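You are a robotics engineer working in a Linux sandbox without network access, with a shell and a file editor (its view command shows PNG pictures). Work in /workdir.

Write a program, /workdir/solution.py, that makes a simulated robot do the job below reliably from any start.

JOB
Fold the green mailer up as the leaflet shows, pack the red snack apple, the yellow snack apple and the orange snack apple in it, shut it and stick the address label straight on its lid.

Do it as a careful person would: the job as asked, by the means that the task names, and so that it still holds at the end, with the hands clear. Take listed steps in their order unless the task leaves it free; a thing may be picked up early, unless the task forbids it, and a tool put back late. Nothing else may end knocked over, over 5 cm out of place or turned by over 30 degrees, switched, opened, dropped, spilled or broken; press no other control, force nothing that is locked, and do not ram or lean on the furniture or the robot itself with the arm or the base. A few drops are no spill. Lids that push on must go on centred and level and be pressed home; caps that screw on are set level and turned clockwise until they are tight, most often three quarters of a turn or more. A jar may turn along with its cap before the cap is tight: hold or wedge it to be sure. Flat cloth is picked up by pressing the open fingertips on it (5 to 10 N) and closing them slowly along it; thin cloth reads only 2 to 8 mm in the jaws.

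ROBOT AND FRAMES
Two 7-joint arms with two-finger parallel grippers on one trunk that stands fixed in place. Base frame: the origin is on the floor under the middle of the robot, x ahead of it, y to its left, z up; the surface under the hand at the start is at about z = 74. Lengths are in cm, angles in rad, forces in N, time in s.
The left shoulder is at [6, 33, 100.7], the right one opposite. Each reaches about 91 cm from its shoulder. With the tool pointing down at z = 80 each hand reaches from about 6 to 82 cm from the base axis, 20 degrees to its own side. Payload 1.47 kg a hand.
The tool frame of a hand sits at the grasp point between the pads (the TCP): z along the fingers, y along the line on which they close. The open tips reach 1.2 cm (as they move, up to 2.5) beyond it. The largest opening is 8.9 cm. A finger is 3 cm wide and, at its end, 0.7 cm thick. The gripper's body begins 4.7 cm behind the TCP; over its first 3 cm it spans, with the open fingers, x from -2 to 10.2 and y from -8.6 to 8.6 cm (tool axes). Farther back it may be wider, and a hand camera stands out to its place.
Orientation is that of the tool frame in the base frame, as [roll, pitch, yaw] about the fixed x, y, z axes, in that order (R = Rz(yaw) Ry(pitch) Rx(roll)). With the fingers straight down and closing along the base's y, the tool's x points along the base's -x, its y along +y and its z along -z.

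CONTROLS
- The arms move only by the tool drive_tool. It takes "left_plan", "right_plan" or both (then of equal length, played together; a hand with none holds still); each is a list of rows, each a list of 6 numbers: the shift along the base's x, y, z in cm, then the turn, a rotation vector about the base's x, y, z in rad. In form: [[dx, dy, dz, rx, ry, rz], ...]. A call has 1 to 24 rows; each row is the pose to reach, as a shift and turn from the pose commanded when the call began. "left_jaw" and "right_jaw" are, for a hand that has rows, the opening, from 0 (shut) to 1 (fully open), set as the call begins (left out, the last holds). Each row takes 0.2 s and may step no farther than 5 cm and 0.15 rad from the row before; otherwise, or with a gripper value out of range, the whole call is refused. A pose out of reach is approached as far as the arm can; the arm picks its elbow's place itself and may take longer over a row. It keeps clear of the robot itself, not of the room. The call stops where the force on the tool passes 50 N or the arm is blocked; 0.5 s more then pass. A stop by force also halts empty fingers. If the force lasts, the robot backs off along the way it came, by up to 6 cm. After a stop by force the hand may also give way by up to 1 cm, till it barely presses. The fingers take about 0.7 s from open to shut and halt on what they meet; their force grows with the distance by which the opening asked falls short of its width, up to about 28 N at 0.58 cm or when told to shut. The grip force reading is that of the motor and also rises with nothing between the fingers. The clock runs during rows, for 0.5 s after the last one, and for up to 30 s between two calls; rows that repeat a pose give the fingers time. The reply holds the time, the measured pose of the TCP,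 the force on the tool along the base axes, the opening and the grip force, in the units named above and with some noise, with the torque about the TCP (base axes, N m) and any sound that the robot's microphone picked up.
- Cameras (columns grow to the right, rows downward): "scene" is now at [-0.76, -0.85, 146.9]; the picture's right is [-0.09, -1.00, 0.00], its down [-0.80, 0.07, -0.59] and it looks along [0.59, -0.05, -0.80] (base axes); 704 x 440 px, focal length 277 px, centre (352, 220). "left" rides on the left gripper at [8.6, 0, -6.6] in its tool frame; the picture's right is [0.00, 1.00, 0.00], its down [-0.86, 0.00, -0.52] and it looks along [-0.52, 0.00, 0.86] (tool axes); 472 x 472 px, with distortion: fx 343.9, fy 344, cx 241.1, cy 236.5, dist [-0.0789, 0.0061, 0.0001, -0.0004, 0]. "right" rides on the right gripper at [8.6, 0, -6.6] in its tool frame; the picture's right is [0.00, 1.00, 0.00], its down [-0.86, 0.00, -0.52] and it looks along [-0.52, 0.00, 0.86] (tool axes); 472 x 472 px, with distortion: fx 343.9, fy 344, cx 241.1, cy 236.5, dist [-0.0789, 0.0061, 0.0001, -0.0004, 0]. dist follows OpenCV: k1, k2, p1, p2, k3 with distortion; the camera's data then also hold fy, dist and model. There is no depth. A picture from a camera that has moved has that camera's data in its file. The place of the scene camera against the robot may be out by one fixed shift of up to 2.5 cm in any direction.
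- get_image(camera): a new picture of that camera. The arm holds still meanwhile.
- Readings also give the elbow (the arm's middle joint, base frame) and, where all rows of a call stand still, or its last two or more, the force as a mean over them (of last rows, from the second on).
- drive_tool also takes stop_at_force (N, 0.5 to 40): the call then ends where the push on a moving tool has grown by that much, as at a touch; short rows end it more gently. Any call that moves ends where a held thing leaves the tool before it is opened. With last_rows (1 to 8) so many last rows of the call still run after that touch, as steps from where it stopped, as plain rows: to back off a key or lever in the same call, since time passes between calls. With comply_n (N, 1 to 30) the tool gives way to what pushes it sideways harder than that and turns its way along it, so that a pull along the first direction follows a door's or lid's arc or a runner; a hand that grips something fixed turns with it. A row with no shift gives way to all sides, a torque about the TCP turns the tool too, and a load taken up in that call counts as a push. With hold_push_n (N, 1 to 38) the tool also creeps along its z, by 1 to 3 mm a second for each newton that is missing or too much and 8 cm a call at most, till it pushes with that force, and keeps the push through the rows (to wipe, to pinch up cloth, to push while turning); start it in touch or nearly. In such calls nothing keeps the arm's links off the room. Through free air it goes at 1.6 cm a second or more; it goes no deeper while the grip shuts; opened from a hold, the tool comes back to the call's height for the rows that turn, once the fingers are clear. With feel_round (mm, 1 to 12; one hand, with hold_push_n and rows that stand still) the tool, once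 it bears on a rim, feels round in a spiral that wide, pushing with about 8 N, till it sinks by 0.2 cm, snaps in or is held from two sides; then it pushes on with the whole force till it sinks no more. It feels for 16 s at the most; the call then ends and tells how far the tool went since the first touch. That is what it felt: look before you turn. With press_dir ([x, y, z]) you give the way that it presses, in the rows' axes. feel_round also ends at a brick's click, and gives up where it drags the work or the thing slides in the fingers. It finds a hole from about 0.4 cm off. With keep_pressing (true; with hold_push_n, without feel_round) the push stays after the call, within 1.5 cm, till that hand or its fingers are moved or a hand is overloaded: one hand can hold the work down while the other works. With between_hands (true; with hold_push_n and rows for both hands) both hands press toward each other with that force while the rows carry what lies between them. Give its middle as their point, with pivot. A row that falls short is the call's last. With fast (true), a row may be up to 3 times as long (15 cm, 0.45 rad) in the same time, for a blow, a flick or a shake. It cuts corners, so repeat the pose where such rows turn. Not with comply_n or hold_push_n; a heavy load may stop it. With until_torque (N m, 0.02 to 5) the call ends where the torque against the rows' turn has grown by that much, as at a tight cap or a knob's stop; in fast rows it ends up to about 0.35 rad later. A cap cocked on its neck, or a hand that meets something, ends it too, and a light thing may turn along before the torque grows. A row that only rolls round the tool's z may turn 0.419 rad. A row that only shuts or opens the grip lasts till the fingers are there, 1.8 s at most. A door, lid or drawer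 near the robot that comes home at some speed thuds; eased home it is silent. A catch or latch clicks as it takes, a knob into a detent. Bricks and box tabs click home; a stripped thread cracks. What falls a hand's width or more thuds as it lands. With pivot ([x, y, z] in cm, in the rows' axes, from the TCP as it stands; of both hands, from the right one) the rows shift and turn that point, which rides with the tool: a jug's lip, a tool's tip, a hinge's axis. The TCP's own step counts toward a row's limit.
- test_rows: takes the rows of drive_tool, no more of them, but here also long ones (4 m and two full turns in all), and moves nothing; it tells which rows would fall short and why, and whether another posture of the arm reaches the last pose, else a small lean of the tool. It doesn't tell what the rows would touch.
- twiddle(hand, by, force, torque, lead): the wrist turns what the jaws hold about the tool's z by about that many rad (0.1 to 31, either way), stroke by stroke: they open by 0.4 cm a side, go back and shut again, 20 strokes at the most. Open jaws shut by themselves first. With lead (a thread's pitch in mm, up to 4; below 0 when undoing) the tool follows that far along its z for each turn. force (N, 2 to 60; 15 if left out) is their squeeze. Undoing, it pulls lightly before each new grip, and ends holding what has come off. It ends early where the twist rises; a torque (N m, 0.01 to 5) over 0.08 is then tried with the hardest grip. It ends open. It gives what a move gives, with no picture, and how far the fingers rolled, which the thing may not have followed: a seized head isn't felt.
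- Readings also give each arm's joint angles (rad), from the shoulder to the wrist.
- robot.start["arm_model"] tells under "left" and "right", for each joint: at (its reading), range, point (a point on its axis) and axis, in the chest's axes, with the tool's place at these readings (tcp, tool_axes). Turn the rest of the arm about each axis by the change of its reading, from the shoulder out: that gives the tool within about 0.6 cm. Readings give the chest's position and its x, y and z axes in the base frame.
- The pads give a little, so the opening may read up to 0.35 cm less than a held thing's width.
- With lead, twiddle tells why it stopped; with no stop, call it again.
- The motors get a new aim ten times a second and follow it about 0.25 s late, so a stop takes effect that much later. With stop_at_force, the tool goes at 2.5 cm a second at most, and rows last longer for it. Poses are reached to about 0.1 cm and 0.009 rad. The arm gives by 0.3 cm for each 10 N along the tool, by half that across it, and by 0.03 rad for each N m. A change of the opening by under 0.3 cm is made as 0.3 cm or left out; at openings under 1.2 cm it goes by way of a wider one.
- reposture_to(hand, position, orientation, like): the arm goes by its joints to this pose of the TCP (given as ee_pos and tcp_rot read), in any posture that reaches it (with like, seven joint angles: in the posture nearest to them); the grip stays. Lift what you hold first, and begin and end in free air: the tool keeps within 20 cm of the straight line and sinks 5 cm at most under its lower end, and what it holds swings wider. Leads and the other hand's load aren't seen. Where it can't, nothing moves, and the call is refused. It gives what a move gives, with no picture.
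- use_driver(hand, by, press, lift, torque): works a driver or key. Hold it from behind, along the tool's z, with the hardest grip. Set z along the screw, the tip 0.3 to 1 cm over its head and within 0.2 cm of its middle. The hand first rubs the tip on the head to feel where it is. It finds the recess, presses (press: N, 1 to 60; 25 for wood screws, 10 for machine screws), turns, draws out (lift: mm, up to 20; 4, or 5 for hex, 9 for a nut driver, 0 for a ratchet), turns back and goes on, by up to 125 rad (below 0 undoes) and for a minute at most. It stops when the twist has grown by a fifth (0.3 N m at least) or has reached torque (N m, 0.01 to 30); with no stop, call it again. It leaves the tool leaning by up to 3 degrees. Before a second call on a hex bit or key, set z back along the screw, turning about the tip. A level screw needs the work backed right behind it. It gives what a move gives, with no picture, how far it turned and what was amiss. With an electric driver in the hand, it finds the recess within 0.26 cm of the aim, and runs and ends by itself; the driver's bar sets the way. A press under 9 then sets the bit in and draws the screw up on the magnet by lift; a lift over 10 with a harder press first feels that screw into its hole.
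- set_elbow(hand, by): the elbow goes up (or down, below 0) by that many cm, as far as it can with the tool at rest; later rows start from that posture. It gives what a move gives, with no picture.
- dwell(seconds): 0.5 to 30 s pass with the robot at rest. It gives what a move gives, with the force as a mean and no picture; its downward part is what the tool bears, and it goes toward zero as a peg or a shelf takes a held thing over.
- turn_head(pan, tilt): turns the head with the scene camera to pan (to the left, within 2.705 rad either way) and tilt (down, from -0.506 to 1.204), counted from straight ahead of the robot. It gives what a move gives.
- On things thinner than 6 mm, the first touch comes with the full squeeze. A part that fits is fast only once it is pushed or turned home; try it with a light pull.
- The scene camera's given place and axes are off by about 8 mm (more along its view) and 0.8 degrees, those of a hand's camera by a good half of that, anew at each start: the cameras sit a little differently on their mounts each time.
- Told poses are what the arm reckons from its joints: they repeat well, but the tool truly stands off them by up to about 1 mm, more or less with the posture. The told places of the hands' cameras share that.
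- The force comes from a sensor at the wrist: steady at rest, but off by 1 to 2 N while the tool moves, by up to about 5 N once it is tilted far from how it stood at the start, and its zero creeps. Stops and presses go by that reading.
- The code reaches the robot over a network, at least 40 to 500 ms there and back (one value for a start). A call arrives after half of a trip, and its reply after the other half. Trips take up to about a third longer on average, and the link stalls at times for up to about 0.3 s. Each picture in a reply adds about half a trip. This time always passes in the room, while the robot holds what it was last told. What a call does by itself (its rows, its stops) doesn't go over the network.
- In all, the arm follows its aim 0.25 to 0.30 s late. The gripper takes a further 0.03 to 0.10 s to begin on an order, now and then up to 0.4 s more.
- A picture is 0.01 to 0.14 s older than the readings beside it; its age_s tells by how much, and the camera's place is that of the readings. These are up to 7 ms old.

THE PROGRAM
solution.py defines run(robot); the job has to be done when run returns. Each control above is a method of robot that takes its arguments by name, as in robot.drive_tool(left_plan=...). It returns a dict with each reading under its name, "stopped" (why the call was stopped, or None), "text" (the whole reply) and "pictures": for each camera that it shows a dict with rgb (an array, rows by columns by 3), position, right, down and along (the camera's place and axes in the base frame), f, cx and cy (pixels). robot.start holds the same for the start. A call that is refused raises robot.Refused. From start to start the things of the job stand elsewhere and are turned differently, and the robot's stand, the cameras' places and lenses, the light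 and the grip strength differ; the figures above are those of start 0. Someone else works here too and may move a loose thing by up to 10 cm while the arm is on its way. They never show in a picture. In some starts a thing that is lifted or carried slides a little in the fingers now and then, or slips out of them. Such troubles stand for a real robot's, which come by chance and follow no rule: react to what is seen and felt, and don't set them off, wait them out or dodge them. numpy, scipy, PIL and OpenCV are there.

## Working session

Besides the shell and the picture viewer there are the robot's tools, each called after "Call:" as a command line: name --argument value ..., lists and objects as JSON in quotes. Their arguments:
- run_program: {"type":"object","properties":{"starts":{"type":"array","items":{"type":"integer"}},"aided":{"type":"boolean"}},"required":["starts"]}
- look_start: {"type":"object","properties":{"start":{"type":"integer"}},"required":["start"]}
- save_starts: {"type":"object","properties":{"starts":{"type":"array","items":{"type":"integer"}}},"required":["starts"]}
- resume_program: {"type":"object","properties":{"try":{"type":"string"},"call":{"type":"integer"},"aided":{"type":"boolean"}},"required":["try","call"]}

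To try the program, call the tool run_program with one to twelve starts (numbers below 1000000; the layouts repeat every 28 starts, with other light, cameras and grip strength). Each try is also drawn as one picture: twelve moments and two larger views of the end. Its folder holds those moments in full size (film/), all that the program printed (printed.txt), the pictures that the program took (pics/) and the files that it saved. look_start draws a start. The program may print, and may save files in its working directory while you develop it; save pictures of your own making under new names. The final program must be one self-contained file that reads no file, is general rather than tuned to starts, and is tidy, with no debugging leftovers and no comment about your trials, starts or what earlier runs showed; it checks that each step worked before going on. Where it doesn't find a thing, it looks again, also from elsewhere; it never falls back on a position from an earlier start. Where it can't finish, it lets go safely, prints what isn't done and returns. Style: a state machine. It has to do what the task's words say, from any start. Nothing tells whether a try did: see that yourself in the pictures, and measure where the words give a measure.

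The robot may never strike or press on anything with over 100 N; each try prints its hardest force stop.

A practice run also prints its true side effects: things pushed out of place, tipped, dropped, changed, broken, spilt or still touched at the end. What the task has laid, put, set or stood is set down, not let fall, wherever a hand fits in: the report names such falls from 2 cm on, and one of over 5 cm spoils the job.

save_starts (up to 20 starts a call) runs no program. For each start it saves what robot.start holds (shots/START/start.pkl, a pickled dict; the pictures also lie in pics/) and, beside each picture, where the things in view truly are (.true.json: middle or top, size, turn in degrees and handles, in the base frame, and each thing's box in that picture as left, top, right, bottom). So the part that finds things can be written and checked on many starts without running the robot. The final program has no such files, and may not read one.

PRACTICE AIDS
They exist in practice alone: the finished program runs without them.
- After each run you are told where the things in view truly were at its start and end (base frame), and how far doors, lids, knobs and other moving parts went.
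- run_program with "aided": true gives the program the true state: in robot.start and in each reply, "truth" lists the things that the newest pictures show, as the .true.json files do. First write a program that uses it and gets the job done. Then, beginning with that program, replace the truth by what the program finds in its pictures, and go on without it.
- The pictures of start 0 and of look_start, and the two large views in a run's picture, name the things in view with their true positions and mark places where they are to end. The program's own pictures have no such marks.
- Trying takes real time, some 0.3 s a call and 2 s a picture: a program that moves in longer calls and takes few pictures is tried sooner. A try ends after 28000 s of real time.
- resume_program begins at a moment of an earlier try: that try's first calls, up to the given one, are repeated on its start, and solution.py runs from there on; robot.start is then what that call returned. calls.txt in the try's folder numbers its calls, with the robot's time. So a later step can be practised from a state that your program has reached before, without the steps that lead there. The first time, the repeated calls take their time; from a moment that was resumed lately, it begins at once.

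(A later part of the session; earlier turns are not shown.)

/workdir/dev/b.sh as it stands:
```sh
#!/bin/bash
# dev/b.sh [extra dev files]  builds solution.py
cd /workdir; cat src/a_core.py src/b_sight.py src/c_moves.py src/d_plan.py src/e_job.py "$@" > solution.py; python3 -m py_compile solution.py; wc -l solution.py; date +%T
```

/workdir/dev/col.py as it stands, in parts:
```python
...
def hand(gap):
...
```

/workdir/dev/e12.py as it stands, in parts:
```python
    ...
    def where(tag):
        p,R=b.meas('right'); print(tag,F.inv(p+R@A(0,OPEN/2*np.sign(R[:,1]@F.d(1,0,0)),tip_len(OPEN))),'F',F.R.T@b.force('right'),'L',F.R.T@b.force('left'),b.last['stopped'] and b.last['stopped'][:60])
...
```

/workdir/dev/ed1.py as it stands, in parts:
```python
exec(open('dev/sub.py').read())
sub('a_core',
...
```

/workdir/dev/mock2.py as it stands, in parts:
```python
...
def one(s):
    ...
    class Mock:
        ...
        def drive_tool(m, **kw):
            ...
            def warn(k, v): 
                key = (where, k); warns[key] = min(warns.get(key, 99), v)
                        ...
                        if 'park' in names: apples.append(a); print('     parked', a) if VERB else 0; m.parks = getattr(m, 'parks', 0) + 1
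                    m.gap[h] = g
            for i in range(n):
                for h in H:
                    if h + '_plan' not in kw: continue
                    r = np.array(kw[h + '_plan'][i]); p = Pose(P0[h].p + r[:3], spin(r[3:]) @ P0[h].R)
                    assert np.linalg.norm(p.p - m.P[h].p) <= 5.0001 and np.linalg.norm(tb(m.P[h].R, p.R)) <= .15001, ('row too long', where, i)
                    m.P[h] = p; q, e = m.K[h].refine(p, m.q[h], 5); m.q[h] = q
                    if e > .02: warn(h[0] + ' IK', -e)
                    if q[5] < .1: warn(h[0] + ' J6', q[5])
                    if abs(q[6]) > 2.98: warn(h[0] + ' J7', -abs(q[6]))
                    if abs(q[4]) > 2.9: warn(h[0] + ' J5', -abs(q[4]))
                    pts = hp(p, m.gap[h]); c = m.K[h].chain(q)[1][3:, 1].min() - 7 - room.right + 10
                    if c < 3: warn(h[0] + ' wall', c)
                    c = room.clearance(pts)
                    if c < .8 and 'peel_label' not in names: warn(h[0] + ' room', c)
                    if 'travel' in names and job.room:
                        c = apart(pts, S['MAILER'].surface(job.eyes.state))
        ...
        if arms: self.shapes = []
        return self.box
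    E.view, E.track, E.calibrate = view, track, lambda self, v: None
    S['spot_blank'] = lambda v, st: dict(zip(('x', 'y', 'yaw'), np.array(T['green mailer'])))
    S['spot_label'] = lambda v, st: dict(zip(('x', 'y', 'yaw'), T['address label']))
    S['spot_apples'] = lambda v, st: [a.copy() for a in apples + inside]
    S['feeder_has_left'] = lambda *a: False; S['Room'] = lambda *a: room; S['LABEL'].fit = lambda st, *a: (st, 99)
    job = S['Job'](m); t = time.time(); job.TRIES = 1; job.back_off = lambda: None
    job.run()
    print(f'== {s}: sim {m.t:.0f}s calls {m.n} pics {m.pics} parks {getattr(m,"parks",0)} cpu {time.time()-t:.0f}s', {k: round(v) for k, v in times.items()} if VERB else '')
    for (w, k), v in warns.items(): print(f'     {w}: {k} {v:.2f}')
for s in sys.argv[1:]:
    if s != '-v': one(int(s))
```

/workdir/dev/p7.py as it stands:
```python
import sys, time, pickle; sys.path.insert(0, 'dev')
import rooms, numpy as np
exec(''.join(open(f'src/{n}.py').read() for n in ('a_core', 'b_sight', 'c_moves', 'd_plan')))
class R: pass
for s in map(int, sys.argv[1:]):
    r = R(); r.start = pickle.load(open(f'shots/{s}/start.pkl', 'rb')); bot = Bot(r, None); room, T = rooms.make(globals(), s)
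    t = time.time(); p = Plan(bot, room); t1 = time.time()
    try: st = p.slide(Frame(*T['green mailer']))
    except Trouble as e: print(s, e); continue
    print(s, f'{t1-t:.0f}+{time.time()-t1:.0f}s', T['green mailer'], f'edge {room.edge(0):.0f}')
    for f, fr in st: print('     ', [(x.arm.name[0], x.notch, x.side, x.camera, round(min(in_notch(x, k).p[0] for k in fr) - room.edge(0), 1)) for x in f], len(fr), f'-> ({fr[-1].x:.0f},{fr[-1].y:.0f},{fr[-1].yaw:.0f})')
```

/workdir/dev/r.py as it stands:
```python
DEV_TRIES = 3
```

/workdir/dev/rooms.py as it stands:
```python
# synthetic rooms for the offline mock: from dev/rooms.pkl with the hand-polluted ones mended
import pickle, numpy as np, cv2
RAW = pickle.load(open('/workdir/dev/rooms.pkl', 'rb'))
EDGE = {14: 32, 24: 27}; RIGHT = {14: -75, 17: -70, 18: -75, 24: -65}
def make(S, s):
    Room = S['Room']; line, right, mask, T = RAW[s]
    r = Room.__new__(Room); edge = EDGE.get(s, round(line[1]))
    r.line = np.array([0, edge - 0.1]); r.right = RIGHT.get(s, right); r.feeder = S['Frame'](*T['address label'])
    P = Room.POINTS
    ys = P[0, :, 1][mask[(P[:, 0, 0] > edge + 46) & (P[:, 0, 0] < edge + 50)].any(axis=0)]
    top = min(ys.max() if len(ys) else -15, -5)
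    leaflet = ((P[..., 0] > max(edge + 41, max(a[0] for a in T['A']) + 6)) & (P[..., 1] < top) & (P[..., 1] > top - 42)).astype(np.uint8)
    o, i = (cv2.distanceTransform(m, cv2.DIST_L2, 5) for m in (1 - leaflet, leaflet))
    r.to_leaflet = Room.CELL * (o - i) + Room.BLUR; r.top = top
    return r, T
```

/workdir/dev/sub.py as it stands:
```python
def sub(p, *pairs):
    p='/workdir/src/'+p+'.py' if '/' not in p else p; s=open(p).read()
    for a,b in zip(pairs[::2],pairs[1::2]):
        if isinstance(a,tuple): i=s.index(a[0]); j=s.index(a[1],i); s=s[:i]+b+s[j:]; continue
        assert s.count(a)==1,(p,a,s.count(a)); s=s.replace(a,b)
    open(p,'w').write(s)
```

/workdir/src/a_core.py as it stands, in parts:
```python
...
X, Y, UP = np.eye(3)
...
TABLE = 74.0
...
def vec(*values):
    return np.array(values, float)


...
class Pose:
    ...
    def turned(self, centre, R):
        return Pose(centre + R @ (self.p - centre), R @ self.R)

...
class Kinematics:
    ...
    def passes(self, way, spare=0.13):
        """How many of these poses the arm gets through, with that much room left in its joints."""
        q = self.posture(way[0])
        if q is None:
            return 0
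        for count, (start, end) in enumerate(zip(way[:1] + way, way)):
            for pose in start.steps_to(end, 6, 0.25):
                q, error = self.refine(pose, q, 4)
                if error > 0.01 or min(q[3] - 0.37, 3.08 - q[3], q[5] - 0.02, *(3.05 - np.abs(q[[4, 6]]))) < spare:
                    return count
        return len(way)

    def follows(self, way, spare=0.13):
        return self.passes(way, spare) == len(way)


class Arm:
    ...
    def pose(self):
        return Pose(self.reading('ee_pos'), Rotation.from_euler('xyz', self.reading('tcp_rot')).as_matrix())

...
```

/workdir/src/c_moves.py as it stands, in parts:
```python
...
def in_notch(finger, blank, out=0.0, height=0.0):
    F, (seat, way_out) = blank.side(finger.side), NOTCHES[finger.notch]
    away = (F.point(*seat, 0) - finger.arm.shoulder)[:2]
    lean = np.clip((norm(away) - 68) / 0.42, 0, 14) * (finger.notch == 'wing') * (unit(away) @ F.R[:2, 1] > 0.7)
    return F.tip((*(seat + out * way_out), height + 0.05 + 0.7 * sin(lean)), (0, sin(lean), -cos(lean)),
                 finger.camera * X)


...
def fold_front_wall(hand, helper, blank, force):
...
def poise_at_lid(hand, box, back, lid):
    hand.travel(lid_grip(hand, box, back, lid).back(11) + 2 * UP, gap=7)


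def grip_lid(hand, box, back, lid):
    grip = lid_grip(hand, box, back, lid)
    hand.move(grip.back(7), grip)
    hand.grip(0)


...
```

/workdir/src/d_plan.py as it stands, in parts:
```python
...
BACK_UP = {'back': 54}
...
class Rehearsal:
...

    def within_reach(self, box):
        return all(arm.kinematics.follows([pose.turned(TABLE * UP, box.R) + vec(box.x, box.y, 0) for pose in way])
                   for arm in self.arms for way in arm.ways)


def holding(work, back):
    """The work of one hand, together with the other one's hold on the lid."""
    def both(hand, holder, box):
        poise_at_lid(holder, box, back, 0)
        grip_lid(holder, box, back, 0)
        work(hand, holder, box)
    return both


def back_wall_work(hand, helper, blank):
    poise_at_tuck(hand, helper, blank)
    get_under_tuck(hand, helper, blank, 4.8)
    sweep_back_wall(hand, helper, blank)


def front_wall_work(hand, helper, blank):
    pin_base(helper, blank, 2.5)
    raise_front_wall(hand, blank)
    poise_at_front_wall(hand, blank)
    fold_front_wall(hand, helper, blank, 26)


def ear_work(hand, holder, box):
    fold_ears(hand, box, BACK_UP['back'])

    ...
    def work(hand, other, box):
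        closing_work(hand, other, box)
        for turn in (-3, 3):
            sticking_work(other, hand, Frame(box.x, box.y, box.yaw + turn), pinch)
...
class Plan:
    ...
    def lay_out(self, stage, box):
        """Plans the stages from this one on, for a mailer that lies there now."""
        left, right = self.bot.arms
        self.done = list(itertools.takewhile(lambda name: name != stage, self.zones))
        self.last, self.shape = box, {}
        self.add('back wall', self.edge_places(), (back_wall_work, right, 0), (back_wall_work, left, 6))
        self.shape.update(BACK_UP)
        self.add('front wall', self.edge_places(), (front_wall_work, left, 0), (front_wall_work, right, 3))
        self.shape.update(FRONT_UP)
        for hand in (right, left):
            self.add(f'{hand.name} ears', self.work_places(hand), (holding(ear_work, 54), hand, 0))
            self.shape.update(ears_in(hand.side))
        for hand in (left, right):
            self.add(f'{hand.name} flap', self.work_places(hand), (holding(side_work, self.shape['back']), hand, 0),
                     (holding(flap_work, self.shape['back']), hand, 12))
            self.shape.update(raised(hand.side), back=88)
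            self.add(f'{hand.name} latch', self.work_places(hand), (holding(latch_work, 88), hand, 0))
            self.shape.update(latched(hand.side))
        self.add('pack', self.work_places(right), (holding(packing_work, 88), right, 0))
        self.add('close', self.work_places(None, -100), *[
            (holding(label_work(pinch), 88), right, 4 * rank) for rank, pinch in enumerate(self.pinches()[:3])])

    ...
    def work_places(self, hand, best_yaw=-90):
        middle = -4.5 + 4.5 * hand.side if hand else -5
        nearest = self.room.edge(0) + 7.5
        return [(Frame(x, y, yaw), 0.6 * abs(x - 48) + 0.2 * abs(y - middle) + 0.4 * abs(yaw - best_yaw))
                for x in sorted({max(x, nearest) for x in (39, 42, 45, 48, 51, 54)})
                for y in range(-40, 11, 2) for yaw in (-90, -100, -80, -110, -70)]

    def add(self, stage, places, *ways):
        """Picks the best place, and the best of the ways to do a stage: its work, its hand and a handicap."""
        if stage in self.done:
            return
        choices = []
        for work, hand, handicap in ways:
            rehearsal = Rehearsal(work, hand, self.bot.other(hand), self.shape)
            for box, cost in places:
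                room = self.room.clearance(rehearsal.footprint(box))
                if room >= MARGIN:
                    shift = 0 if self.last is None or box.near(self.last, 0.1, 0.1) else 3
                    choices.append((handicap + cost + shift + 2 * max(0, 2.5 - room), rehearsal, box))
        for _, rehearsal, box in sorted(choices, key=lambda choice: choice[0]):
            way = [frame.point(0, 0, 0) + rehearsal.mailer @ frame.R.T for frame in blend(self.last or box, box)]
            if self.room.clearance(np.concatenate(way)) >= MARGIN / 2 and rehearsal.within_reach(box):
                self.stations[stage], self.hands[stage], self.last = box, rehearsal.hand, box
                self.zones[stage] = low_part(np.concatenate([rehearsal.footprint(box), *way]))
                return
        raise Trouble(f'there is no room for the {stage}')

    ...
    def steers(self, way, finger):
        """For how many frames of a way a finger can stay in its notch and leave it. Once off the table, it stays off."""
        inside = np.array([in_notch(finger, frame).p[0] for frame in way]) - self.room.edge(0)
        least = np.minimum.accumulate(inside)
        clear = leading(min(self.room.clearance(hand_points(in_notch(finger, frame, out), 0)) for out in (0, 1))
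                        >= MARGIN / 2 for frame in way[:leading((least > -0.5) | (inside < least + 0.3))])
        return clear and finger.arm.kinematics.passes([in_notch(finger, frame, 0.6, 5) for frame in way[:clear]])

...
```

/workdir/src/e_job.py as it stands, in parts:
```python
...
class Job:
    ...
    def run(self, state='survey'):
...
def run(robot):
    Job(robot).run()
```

```bash
cd /workdir && cat > /tmp/e1.py <<'EOF'
exec(open('dev/sub.py').read())
sub('d_plan', '''    def within_reach(self, box):
        return all(arm.kinematics.follows([pose.turned(TABLE * UP, box.R) + vec(box.x, box.y, 0) for pose in way])
                   for arm in self.arms for way in arm.ways)
''', '''    def within_reach(self, box, spare):
        shift = vec(box.x, box.y, 0)
        return all(arm.kinematics.follows([pose.turned(TABLE * UP, box.R) + shift for pose in way], spare)
                   for arm in self.arms for way in arm.ways)
''', '''                    choices.append((handicap + cost + shift + 2 * max(0, 2.5 - room), rehearsal, box))
        for _, rehearsal, box in sorted(''', '''                    choices += [(handicap + cost + shift + 2 * max(0, 2.5 - room) + strain, rehearsal, box, spare)
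                                for strain, spare in ((0, 0.13), (5, 0.05))]
        for _, rehearsal, box, spare in sorted(''', 'rehearsal.within_reach(box):', 'rehearsal.within_reach(box, spare):')
sub('/workdir/dev/mock2.py', '''    for (w, k), v in warns.items(): print(f'     {w}: {k} {v:.2f}')''', '''    if job.plan: print('    ', ' '.join(f"{k.replace('right ','R').replace('left ','L')}{job.plan.hands[k].name[0] if 'wall' in k else ''}({b.x:.0f},{b.y:.0f}{'' if b.yaw==-90 else ','+str(b.yaw)})" for k, b in job.plan.stations.items()))
    known = ('fold_front_wall: hands 3.19', 'fold_front_wall: arms 13.64', 'shut_lid: hands 3.88', 'r mailer 1.34')
    for line in [l for l in (f'     {w}: {k} {v:.2f}' for (w, k), v in warns.items()) if not l.endswith(known)][:6]: print(line)''', "    job.run()\n", "    S['print'] = lambda *a: a[0].startswith('The mailer is folded') or a[0].startswith('Not done') or print(*a)\n    job.run()\n")
EOF
python3 /tmp/e1.py; (python3 dev/mock2.py 2 20 24 > /tmp/m0.txt 2>&1 & python3 dev/mock2.py -v 6 18 > /tmp/m1.txt 2>&1; wait); cat /tmp/m0.txt /tmp/m1.txt | grep -v "   hands" | cut -c1-220
```

```text
== 2: sim 924s calls 379 pics 141 parks 2 cpu 23s 
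     back wallr(35,-2) front walll(35,-2) Rears(48,0) Lears(48,-10) Lflap(48,-10) Llatch(48,-10) Rflap(48,0) Rlatch(48,0) pack(48,0) close(48,-6,-100)
== 20: sim 951s calls 391 pics 142 parks 3 cpu 26s 
     back wallr(35,0) front walll(35,0) Rears(48,0) Lears(45,-10) Lflap(45,-10) Llatch(45,-10) Rflap(48,0) Rlatch(48,0) pack(48,0) close(48,-6,-100)
== 24: sim 941s calls 385 pics 143 parks 2 cpu 22s 
     back wallr(35,0) front walll(35,0) Rears(48,-4) Lears(48,-10) Lflap(45,-20) Llatch(48,-10) Rflap(48,0) Rlatch(48,0) pack(48,0) close(48,-6,-100)
     parked [ 65.9 -33. ]
     parked [ 33.9 -41. ]
== 6: sim 988s calls 394 pics 147 parks 2 cpu 29s {'travel': 28, 'stand_aside': 41, 'clear_way': 24, 'approach': 49, 'steer_blank': 25, 'get_under_tuck': 9, 'sweep_back_wall': 20, 'look': 90, 'pin_base': 11, 'raise_front
     back wallr(35,0) front walll(35,0) Rears(48,0) Lears(48,-18) Lflap(48,-18) Llatch(48,-18) Rflap(48,0) Rlatch(48,0) pack(48,0) close(48,-6,-100)
     slide/stand_aside/travel/travel: l IK -2.29
     slide/poise_at_notches/travel: l IK -1.79
     slide/steer_blank: l IK -1.89
     back_wall/poise_at_tuck/travel/travel: l IK -1.98
     back_wall/get_under_tuck: l IK -1.96
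     back_wall/sweep_back_wall/travel/travel: l IK -2.43
     parked [ 52.9 -58. ]
     parked [ 38.9 -60. ]
     parked [ 46.9 -64. ]
left ears: the right arm cannot reach [ 66. -44.  93.]
== 18: sim 308s calls 123 pics 52 parks 3 cpu 25s {'travel': 25, 'stand_aside': 21, 'clear_way': 67, 'approach': 18, 'steer_blank': 45, 'get_under_tuck': 9, 'sweep_back_wall': 18, 'look': 13, 'pin_base': 11, 'raise_front
     back wallr(40,-22) front walll(40,-22) Rears(48,-24) Lears(39,-30) Lflap(54,-24,-110) Llatch(48,-16) Rflap(51,-10,-100) Rlatch(51,-10,-100) pack(48,-10) close(48,-12,-100)
```

```bash
cd /workdir && cat > /tmp/e1.py <<'EOF'
exec(open('dev/sub.py').read())
sub('d_plan', ('''def holding(work, back):''', '''def back_wall_work'''), '''def holding(work, back, hand_over=False):
    """The work of one hand, together with the other one's hold on the lid, which it may take over afterward."""
    def both(hand, holder, box):
        for arm in (holder, hand) if hand_over else (holder,):
            poise_at_lid(arm, box, back, 0)
            grip_lid(arm, box, back, 0)
        work(hand, holder, box)
    return both


''', '''self.work_places(hand), (holding(ear_work, 54), hand, 0))''', '''self.work_places(hand), (holding(ear_work, 54, hand is right), hand, 0))''',
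'''(holding(latch_work, 88), hand, 0))''', '''(holding(latch_work, 88, hand is left), hand, 0))''',
'''    fold_front_wall(hand, helper, blank, 26)
''', '''    fold_front_wall(hand, helper, blank, 26)
    holder = hand if hand.side < 0 else helper
    poise_at_lid(holder, blank, BACK_UP['back'], 0)
    grip_lid(holder, blank, BACK_UP['back'], 0)
''')
sub('/workdir/dev/mock2.py', "if e > .02: warn(h[0] + ' IK', -e)", "if e > .02: warn(h[0] + ' IK', -e)\n                    if '-q' in sys.argv and 'slide' in names and h == 'left': print(m.n, where[-30:], p.p, p.R[:, 0], q, round(e, 3))", "if s != '-v'", "if s[0] != '-'")
EOF
python3 /tmp/e1.py; (python3 dev/mock2.py 18 > /tmp/m0.txt 2>&1 & python3 dev/mock2.py -q 6 > /tmp/m1.txt 2>&1; wait); cat /tmp/m0.txt; grep -n "stand_aside" /tmp/m1.txt | head -30 | cut -c1-150; python3 dev/p7.py 6
```

```text
== 18: sim 1008s calls 409 pics 153 parks 3 cpu 42s 
     back wallr(40,-22) front walll(40,-22) Rears(45,-22) Lears(39,-30) Lflap(54,-24,-110) Llatch(48,-16) Rflap(51,-10,-100) Rlatch(51,-10,-100) pack(48,-10) close(48,-12,-100)
42:28 lide/stand_aside/travel/travel [71.1 11.6 87.9] [ 0.2 -1.  -0. ] [ 0.3  1.6 -0.  -0.   0.   1.9 -1.1] 0.491
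43:28 lide/stand_aside/travel/travel [68.  14.  90.4] [ 0.3 -1.  -0. ] [ 0.3  1.9  0.  -0.   0.   2.4 -1. ] 1.661
44:28 lide/stand_aside/travel/travel [64.9 16.4 92.9] [ 0.4 -0.9 -0. ] [ 0.3  1.9  0.  -0.   0.   2.7 -0.9] 1.79
45:28 lide/stand_aside/travel/travel [61.8 18.8 95.3] [ 0.5 -0.8 -0. ] [ 0.2  1.7  0.  -0.   0.   2.6 -0.8] 1.369
46:28 lide/stand_aside/travel/travel [58.7 21.2 97.8] [ 0.6 -0.8 -0. ] [ 0.2  1.8  0.  -0.   0.   2.8 -0.7] 1.672
47:28 lide/stand_aside/travel/travel [ 55.6  23.6 100.2] [ 0.7 -0.7 -0. ] [ 0.2  1.8  0.  -0.   0.   2.9 -0.5] 1.65
48:28 lide/stand_aside/travel/travel [ 52.5  26.  102.7] [ 0.8 -0.6 -0. ] [ 0.1  1.7  0.  -0.   0.1  3.  -0.4] 1.68
49:28 lide/stand_aside/travel/travel [ 49.4  28.4 105.2] [ 0.9 -0.5 -0. ] [ 0.1  1.7  0.  -0.   0.1  3.1 -0.4] 1.728
50:28 lide/stand_aside/travel/travel [ 46.3  30.8 107.6] [ 0.9 -0.4 -0. ] [ 0.1  1.9  0.  -0.   0.1  3.1 -0.2] 1.987
51:28 lide/stand_aside/travel/travel [ 43.2  33.2 110.1] [ 1.  -0.3 -0. ] [ 0.1  2.   0.2 -0.   0.4  3.1  0.3] 2.23
52:28 lide/stand_aside/travel/travel [ 40.1  35.6 112.5] [ 1.  -0.1 -0. ] [ 0.2  2.   0.5 -0.   0.9  3.1  1.1] 2.289
53:28 lide/stand_aside/travel/travel [ 37.  38. 115.] [ 1.  0. -0.] [ 0.4  1.9  0.8 -0.   1.4  3.1  2.1] 2.276
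107:     slide/stand_aside/travel/travel: l IK -2.29
6 10+1s (50.9, -4.6, -65.0) edge 27
      [('l', 'tuck', -1, -1, np.float64(41.0)), ('r', 'flap', 1, 1, np.float64(16.1))] 11 -> (49,-3,-87)
      [('r', 'wing', 1, 1, np.float64(21.2)), ('l', 'wing', -1, -1, np.float64(21.2))] 14 -> (35,0,-90)
```

```bash
cd /workdir && cat > /tmp/e1.py <<'EOF'
exec(open('dev/sub.py').read())
sub('a_core', '''                if error > 0.01 or min(q[3] - 0.37, 3.08 - q[3], q[5] - 0.02, *(3.05 - np.abs(q[[4, 6]]))) < spare:
''', '''                room = min((q[3] - 0.37) / 2, 3.08 - q[3], q[5] - 0.02, *(3.05 - np.abs(q[[4, 6]])))
                if error > 0.01 or room < spare:
''')
sub('d_plan', 'in_notch(finger, frame, 0.6, 5)', 'in_notch(finger, frame, 0.8, 8)')
EOF
python3 /tmp/e1.py; (python3 dev/mock2.py $(seq 0 2 27) > /tmp/m0.txt 2>&1 & python3 dev/mock2.py $(seq 1 2 27) > /tmp/m1.txt 2>&1; wait); cat /tmp/m0.txt /tmp/m1.txt | sed 's/back wall/B/; s/front wall/F/; s/calls.*parks/parks/' | cut -c1-170
```

```text
== 0: sim 941s parks 3 cpu 25s 
     Br(40,2) Fl(40,2) Rears(48,-6) Lears(48,-14) Lflap(48,-14) Llatch(48,-14) Rflap(48,0) Rlatch(48,0) pack(48,0) close(48,-6,-100)
== 2: sim 924s parks 2 cpu 25s 
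     Br(35,-2) Fl(35,-2) Rears(48,0) Lears(48,-10) Lflap(48,-10) Llatch(48,-10) Rflap(48,0) Rlatch(48,0) pack(48,0) close(48,-6,-100)
== 4: sim 898s parks 1 cpu 25s 
     Br(45,-2) Fl(45,-2) Rears(48,-4) Lears(48,-12) Lflap(48,-12) Llatch(48,-12) Rflap(48,0) Rlatch(48,0) pack(48,0) close(48,-6,-100)
== 6: sim 948s parks 2 cpu 26s 
     Br(35,0) Fl(35,0) Rears(48,0) Lears(45,-14) Lflap(45,-14) Llatch(45,-14) Rflap(48,0) Rlatch(48,0) pack(48,0) close(48,-6,-100)
== 8: sim 936s parks 3 cpu 22s 
     Br(45,0) Fl(45,0) Rears(48,0) Lears(48,0) Lflap(48,0) Llatch(48,0) Rflap(48,0) Rlatch(48,0) pack(48,0) close(48,-2,-100)
     stick/lay_label/dab: hands 3.88
     stick/lay_label: hands 3.70
== 10: sim 968s parks 2 cpu 28s 
     Br(45,0) Fl(45,0) Rears(48,-2) Lears(48,-10) Lflap(45,-18) Llatch(48,-10) Rflap(48,0) Rlatch(48,0) pack(48,0) close(48,-6,-100)
== 12: sim 914s parks 2 cpu 25s 
     Br(40,0) Fl(40,0) Rears(48,0) Lears(48,-10) Lflap(48,-10) Llatch(48,-10) Rflap(48,0) Rlatch(48,0) pack(48,0) close(48,-6,-100)
== 14: sim 905s parks 1 cpu 24s 
     Br(40,-6) Fl(40,-6) Rears(48,-12) Lears(48,-16) Lflap(42,-18) Llatch(48,-10) Rflap(48,0) Rlatch(48,0) pack(48,0) close(45,-6,-100)
== 16: sim 943s parks 2 cpu 22s 
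     Br(40,-4) Fl(40,-4) Rears(48,-6) Lears(48,-10) Lflap(45,-22) Llatch(48,-10) Rflap(48,0) Rlatch(48,0) pack(48,0) close(48,-14,-100)
== 18: sim 1008s parks 3 cpu 38s 
     Br(40,-22) Fl(40,-22) Rears(45,-22) Lears(39,-30) Lflap(54,-24,-110) Llatch(48,-16) Rflap(51,-10,-100) Rlatch(51,-10,-100) pack(48,-10) close(48,-12,-100)
== 20: sim 952s parks 3 cpu 28s 
     Br(35,0) Fl(35,0) Rears(45,-4) Lears(45,-10) Lflap(45,-10) Llatch(45,-10) Rflap(48,0) Rlatch(48,0) pack(48,0) close(48,-6,-100)
== 22: sim 959s parks 3 cpu 25s 
     Br(35,0) Fl(35,0) Rears(48,0) Lears(48,-10) Lflap(48,-16) Llatch(48,-16) Rflap(48,0) Rlatch(48,0) pack(48,0) close(48,-6,-100)
== 24: sim 941s parks 2 cpu 17s 
     Br(35,0) Fl(35,0) Rears(48,-4) Lears(48,-10) Lflap(45,-20) Llatch(48,-10) Rflap(48,0) Rlatch(48,0) pack(48,0) close(48,-6,-100)
== 26: sim 907s parks 2 cpu 14s 
     Br(45,0) Fl(45,0) Rears(48,0) Lears(48,0) Lflap(48,0) Llatch(48,0) Rflap(48,0) Rlatch(48,0) pack(48,0) close(48,-6,-100)
     stick/lay_label: hands 3.91
== 1: sim 900s parks 1 cpu 25s 
     Br(45,0) Fl(45,0) Rears(48,0) Lears(48,-10) Lflap(48,-10) Llatch(48,-10) Rflap(48,0) Rlatch(48,0) pack(48,0) close(48,-6,-100)
== 3: sim 935s parks 1 cpu 26s 
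     Br(45,-4) Fl(45,-4) Rears(48,-4) Lears(48,-10) Lflap(45,-20) Llatch(48,-10) Rflap(48,0) Rlatch(48,0) pack(48,0) close(48,-6,-100)
== 5: sim 934s parks 3 cpu 38s 
     Br(40,0) Fl(40,0) Rears(48,0) Lears(48,0) Lflap(48,0) Llatch(48,0) Rflap(48,0) Rlatch(48,0) pack(48,0) close(48,-6,-100)
     stick/lay_label: hands 3.91
== 7: sim 922s parks 2 cpu 22s 
     Br(40,0) Fl(40,0) Rears(48,0) Lears(48,-10) Lflap(48,-10) Llatch(48,-10) Rflap(48,0) Rlatch(48,0) pack(48,0) close(48,-6,-100)
== 9: sim 934s parks 3 cpu 20s 
     Br(50,0) Fl(50,0) Rears(49,0) Lears(49,0) Lflap(49,0) Llatch(49,0) Rflap(49,0) Rlatch(49,0) pack(49,0) close(49,-6,-100)
     stick/lay_label: hands 3.91
== 11: sim 896s parks 1 cpu 25s 
     Br(45,0) Fl(45,0) Rears(48,0) Lears(48,-14) Lflap(48,-14) Llatch(48,-14) Rflap(48,0) Rlatch(48,0) pack(48,0) close(48,-6,-100)
== 13: sim 916s parks 2 cpu 25s 
     Br(45,0) Fl(45,0) Rears(48,0) Lears(48,0) Lflap(48,0) Llatch(48,0) Rflap(48,0) Rlatch(48,0) pack(48,0) close(48,-6,-100)
== 15: sim 918s parks 2 cpu 23s 
     Br(50,0) Fl(50,0) Rears(49,0) Lears(49,0) Lflap(49,0) Llatch(49,0) Rflap(49,0) Rlatch(49,0) pack(49,0) close(49,-6,-100)
== 17: sim 906s parks 1 cpu 25s 
     Br(40,-4) Fl(40,-4) Rears(48,-8) Lears(48,-14) Lflap(45,-22) Llatch(48,-10) Rflap(48,0) Rlatch(48,0) pack(48,0) close(48,-6,-100)
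== 19: sim 920s parks 2 cpu 25s 
     Br(45,0) Fl(45,0) Rears(48,0) Lears(48,-10) Lflap(48,-10) Llatch(48,-10) Rflap(48,0) Rlatch(48,0) pack(48,0) close(48,-6,-100)
== 21: sim 946s parks 3 cpu 25s 
     Br(40,0) Fl(40,0) Rears(48,0) Lears(48,-10) Lflap(48,-16) Llatch(48,-16) Rflap(48,0) Rlatch(48,0) pack(48,0) close(48,-6,-100)
== 23: sim 920s parks 2 cpu 24s 
     Br(45,0) Fl(45,0) Rears(48,0) Lears(48,-10) Lflap(48,-10) Llatch(48,-10) Rflap(48,0) Rlatch(48,0) pack(48,0) close(48,-6,-100)
== 25: sim 938s parks 2 cpu 21s 
     Br(40,0) Fl(40,0) Rears(48,0) Lears(48,-10) Lflap(48,-16) Llatch(48,-16) Rflap(48,0) Rlatch(48,0) pack(48,0) close(48,-6,-100)
== 27: sim 943s parks 3 cpu 14s 
     Br(45,0) Fl(45,0) Rears(48,0) Lears(48,-10) Lflap(48,-10) Llatch(48,-10) Rflap(48,0) Rlatch(48,0) pack(48,0) close(48,-6,-100)
```

```bash
cd /workdir && dev/b.sh dev/log.py dev/r.py && rm -rf src_ctx10a && cp -r src src_ctx10a
```

```text
2375 solution.py
16:34:50
```

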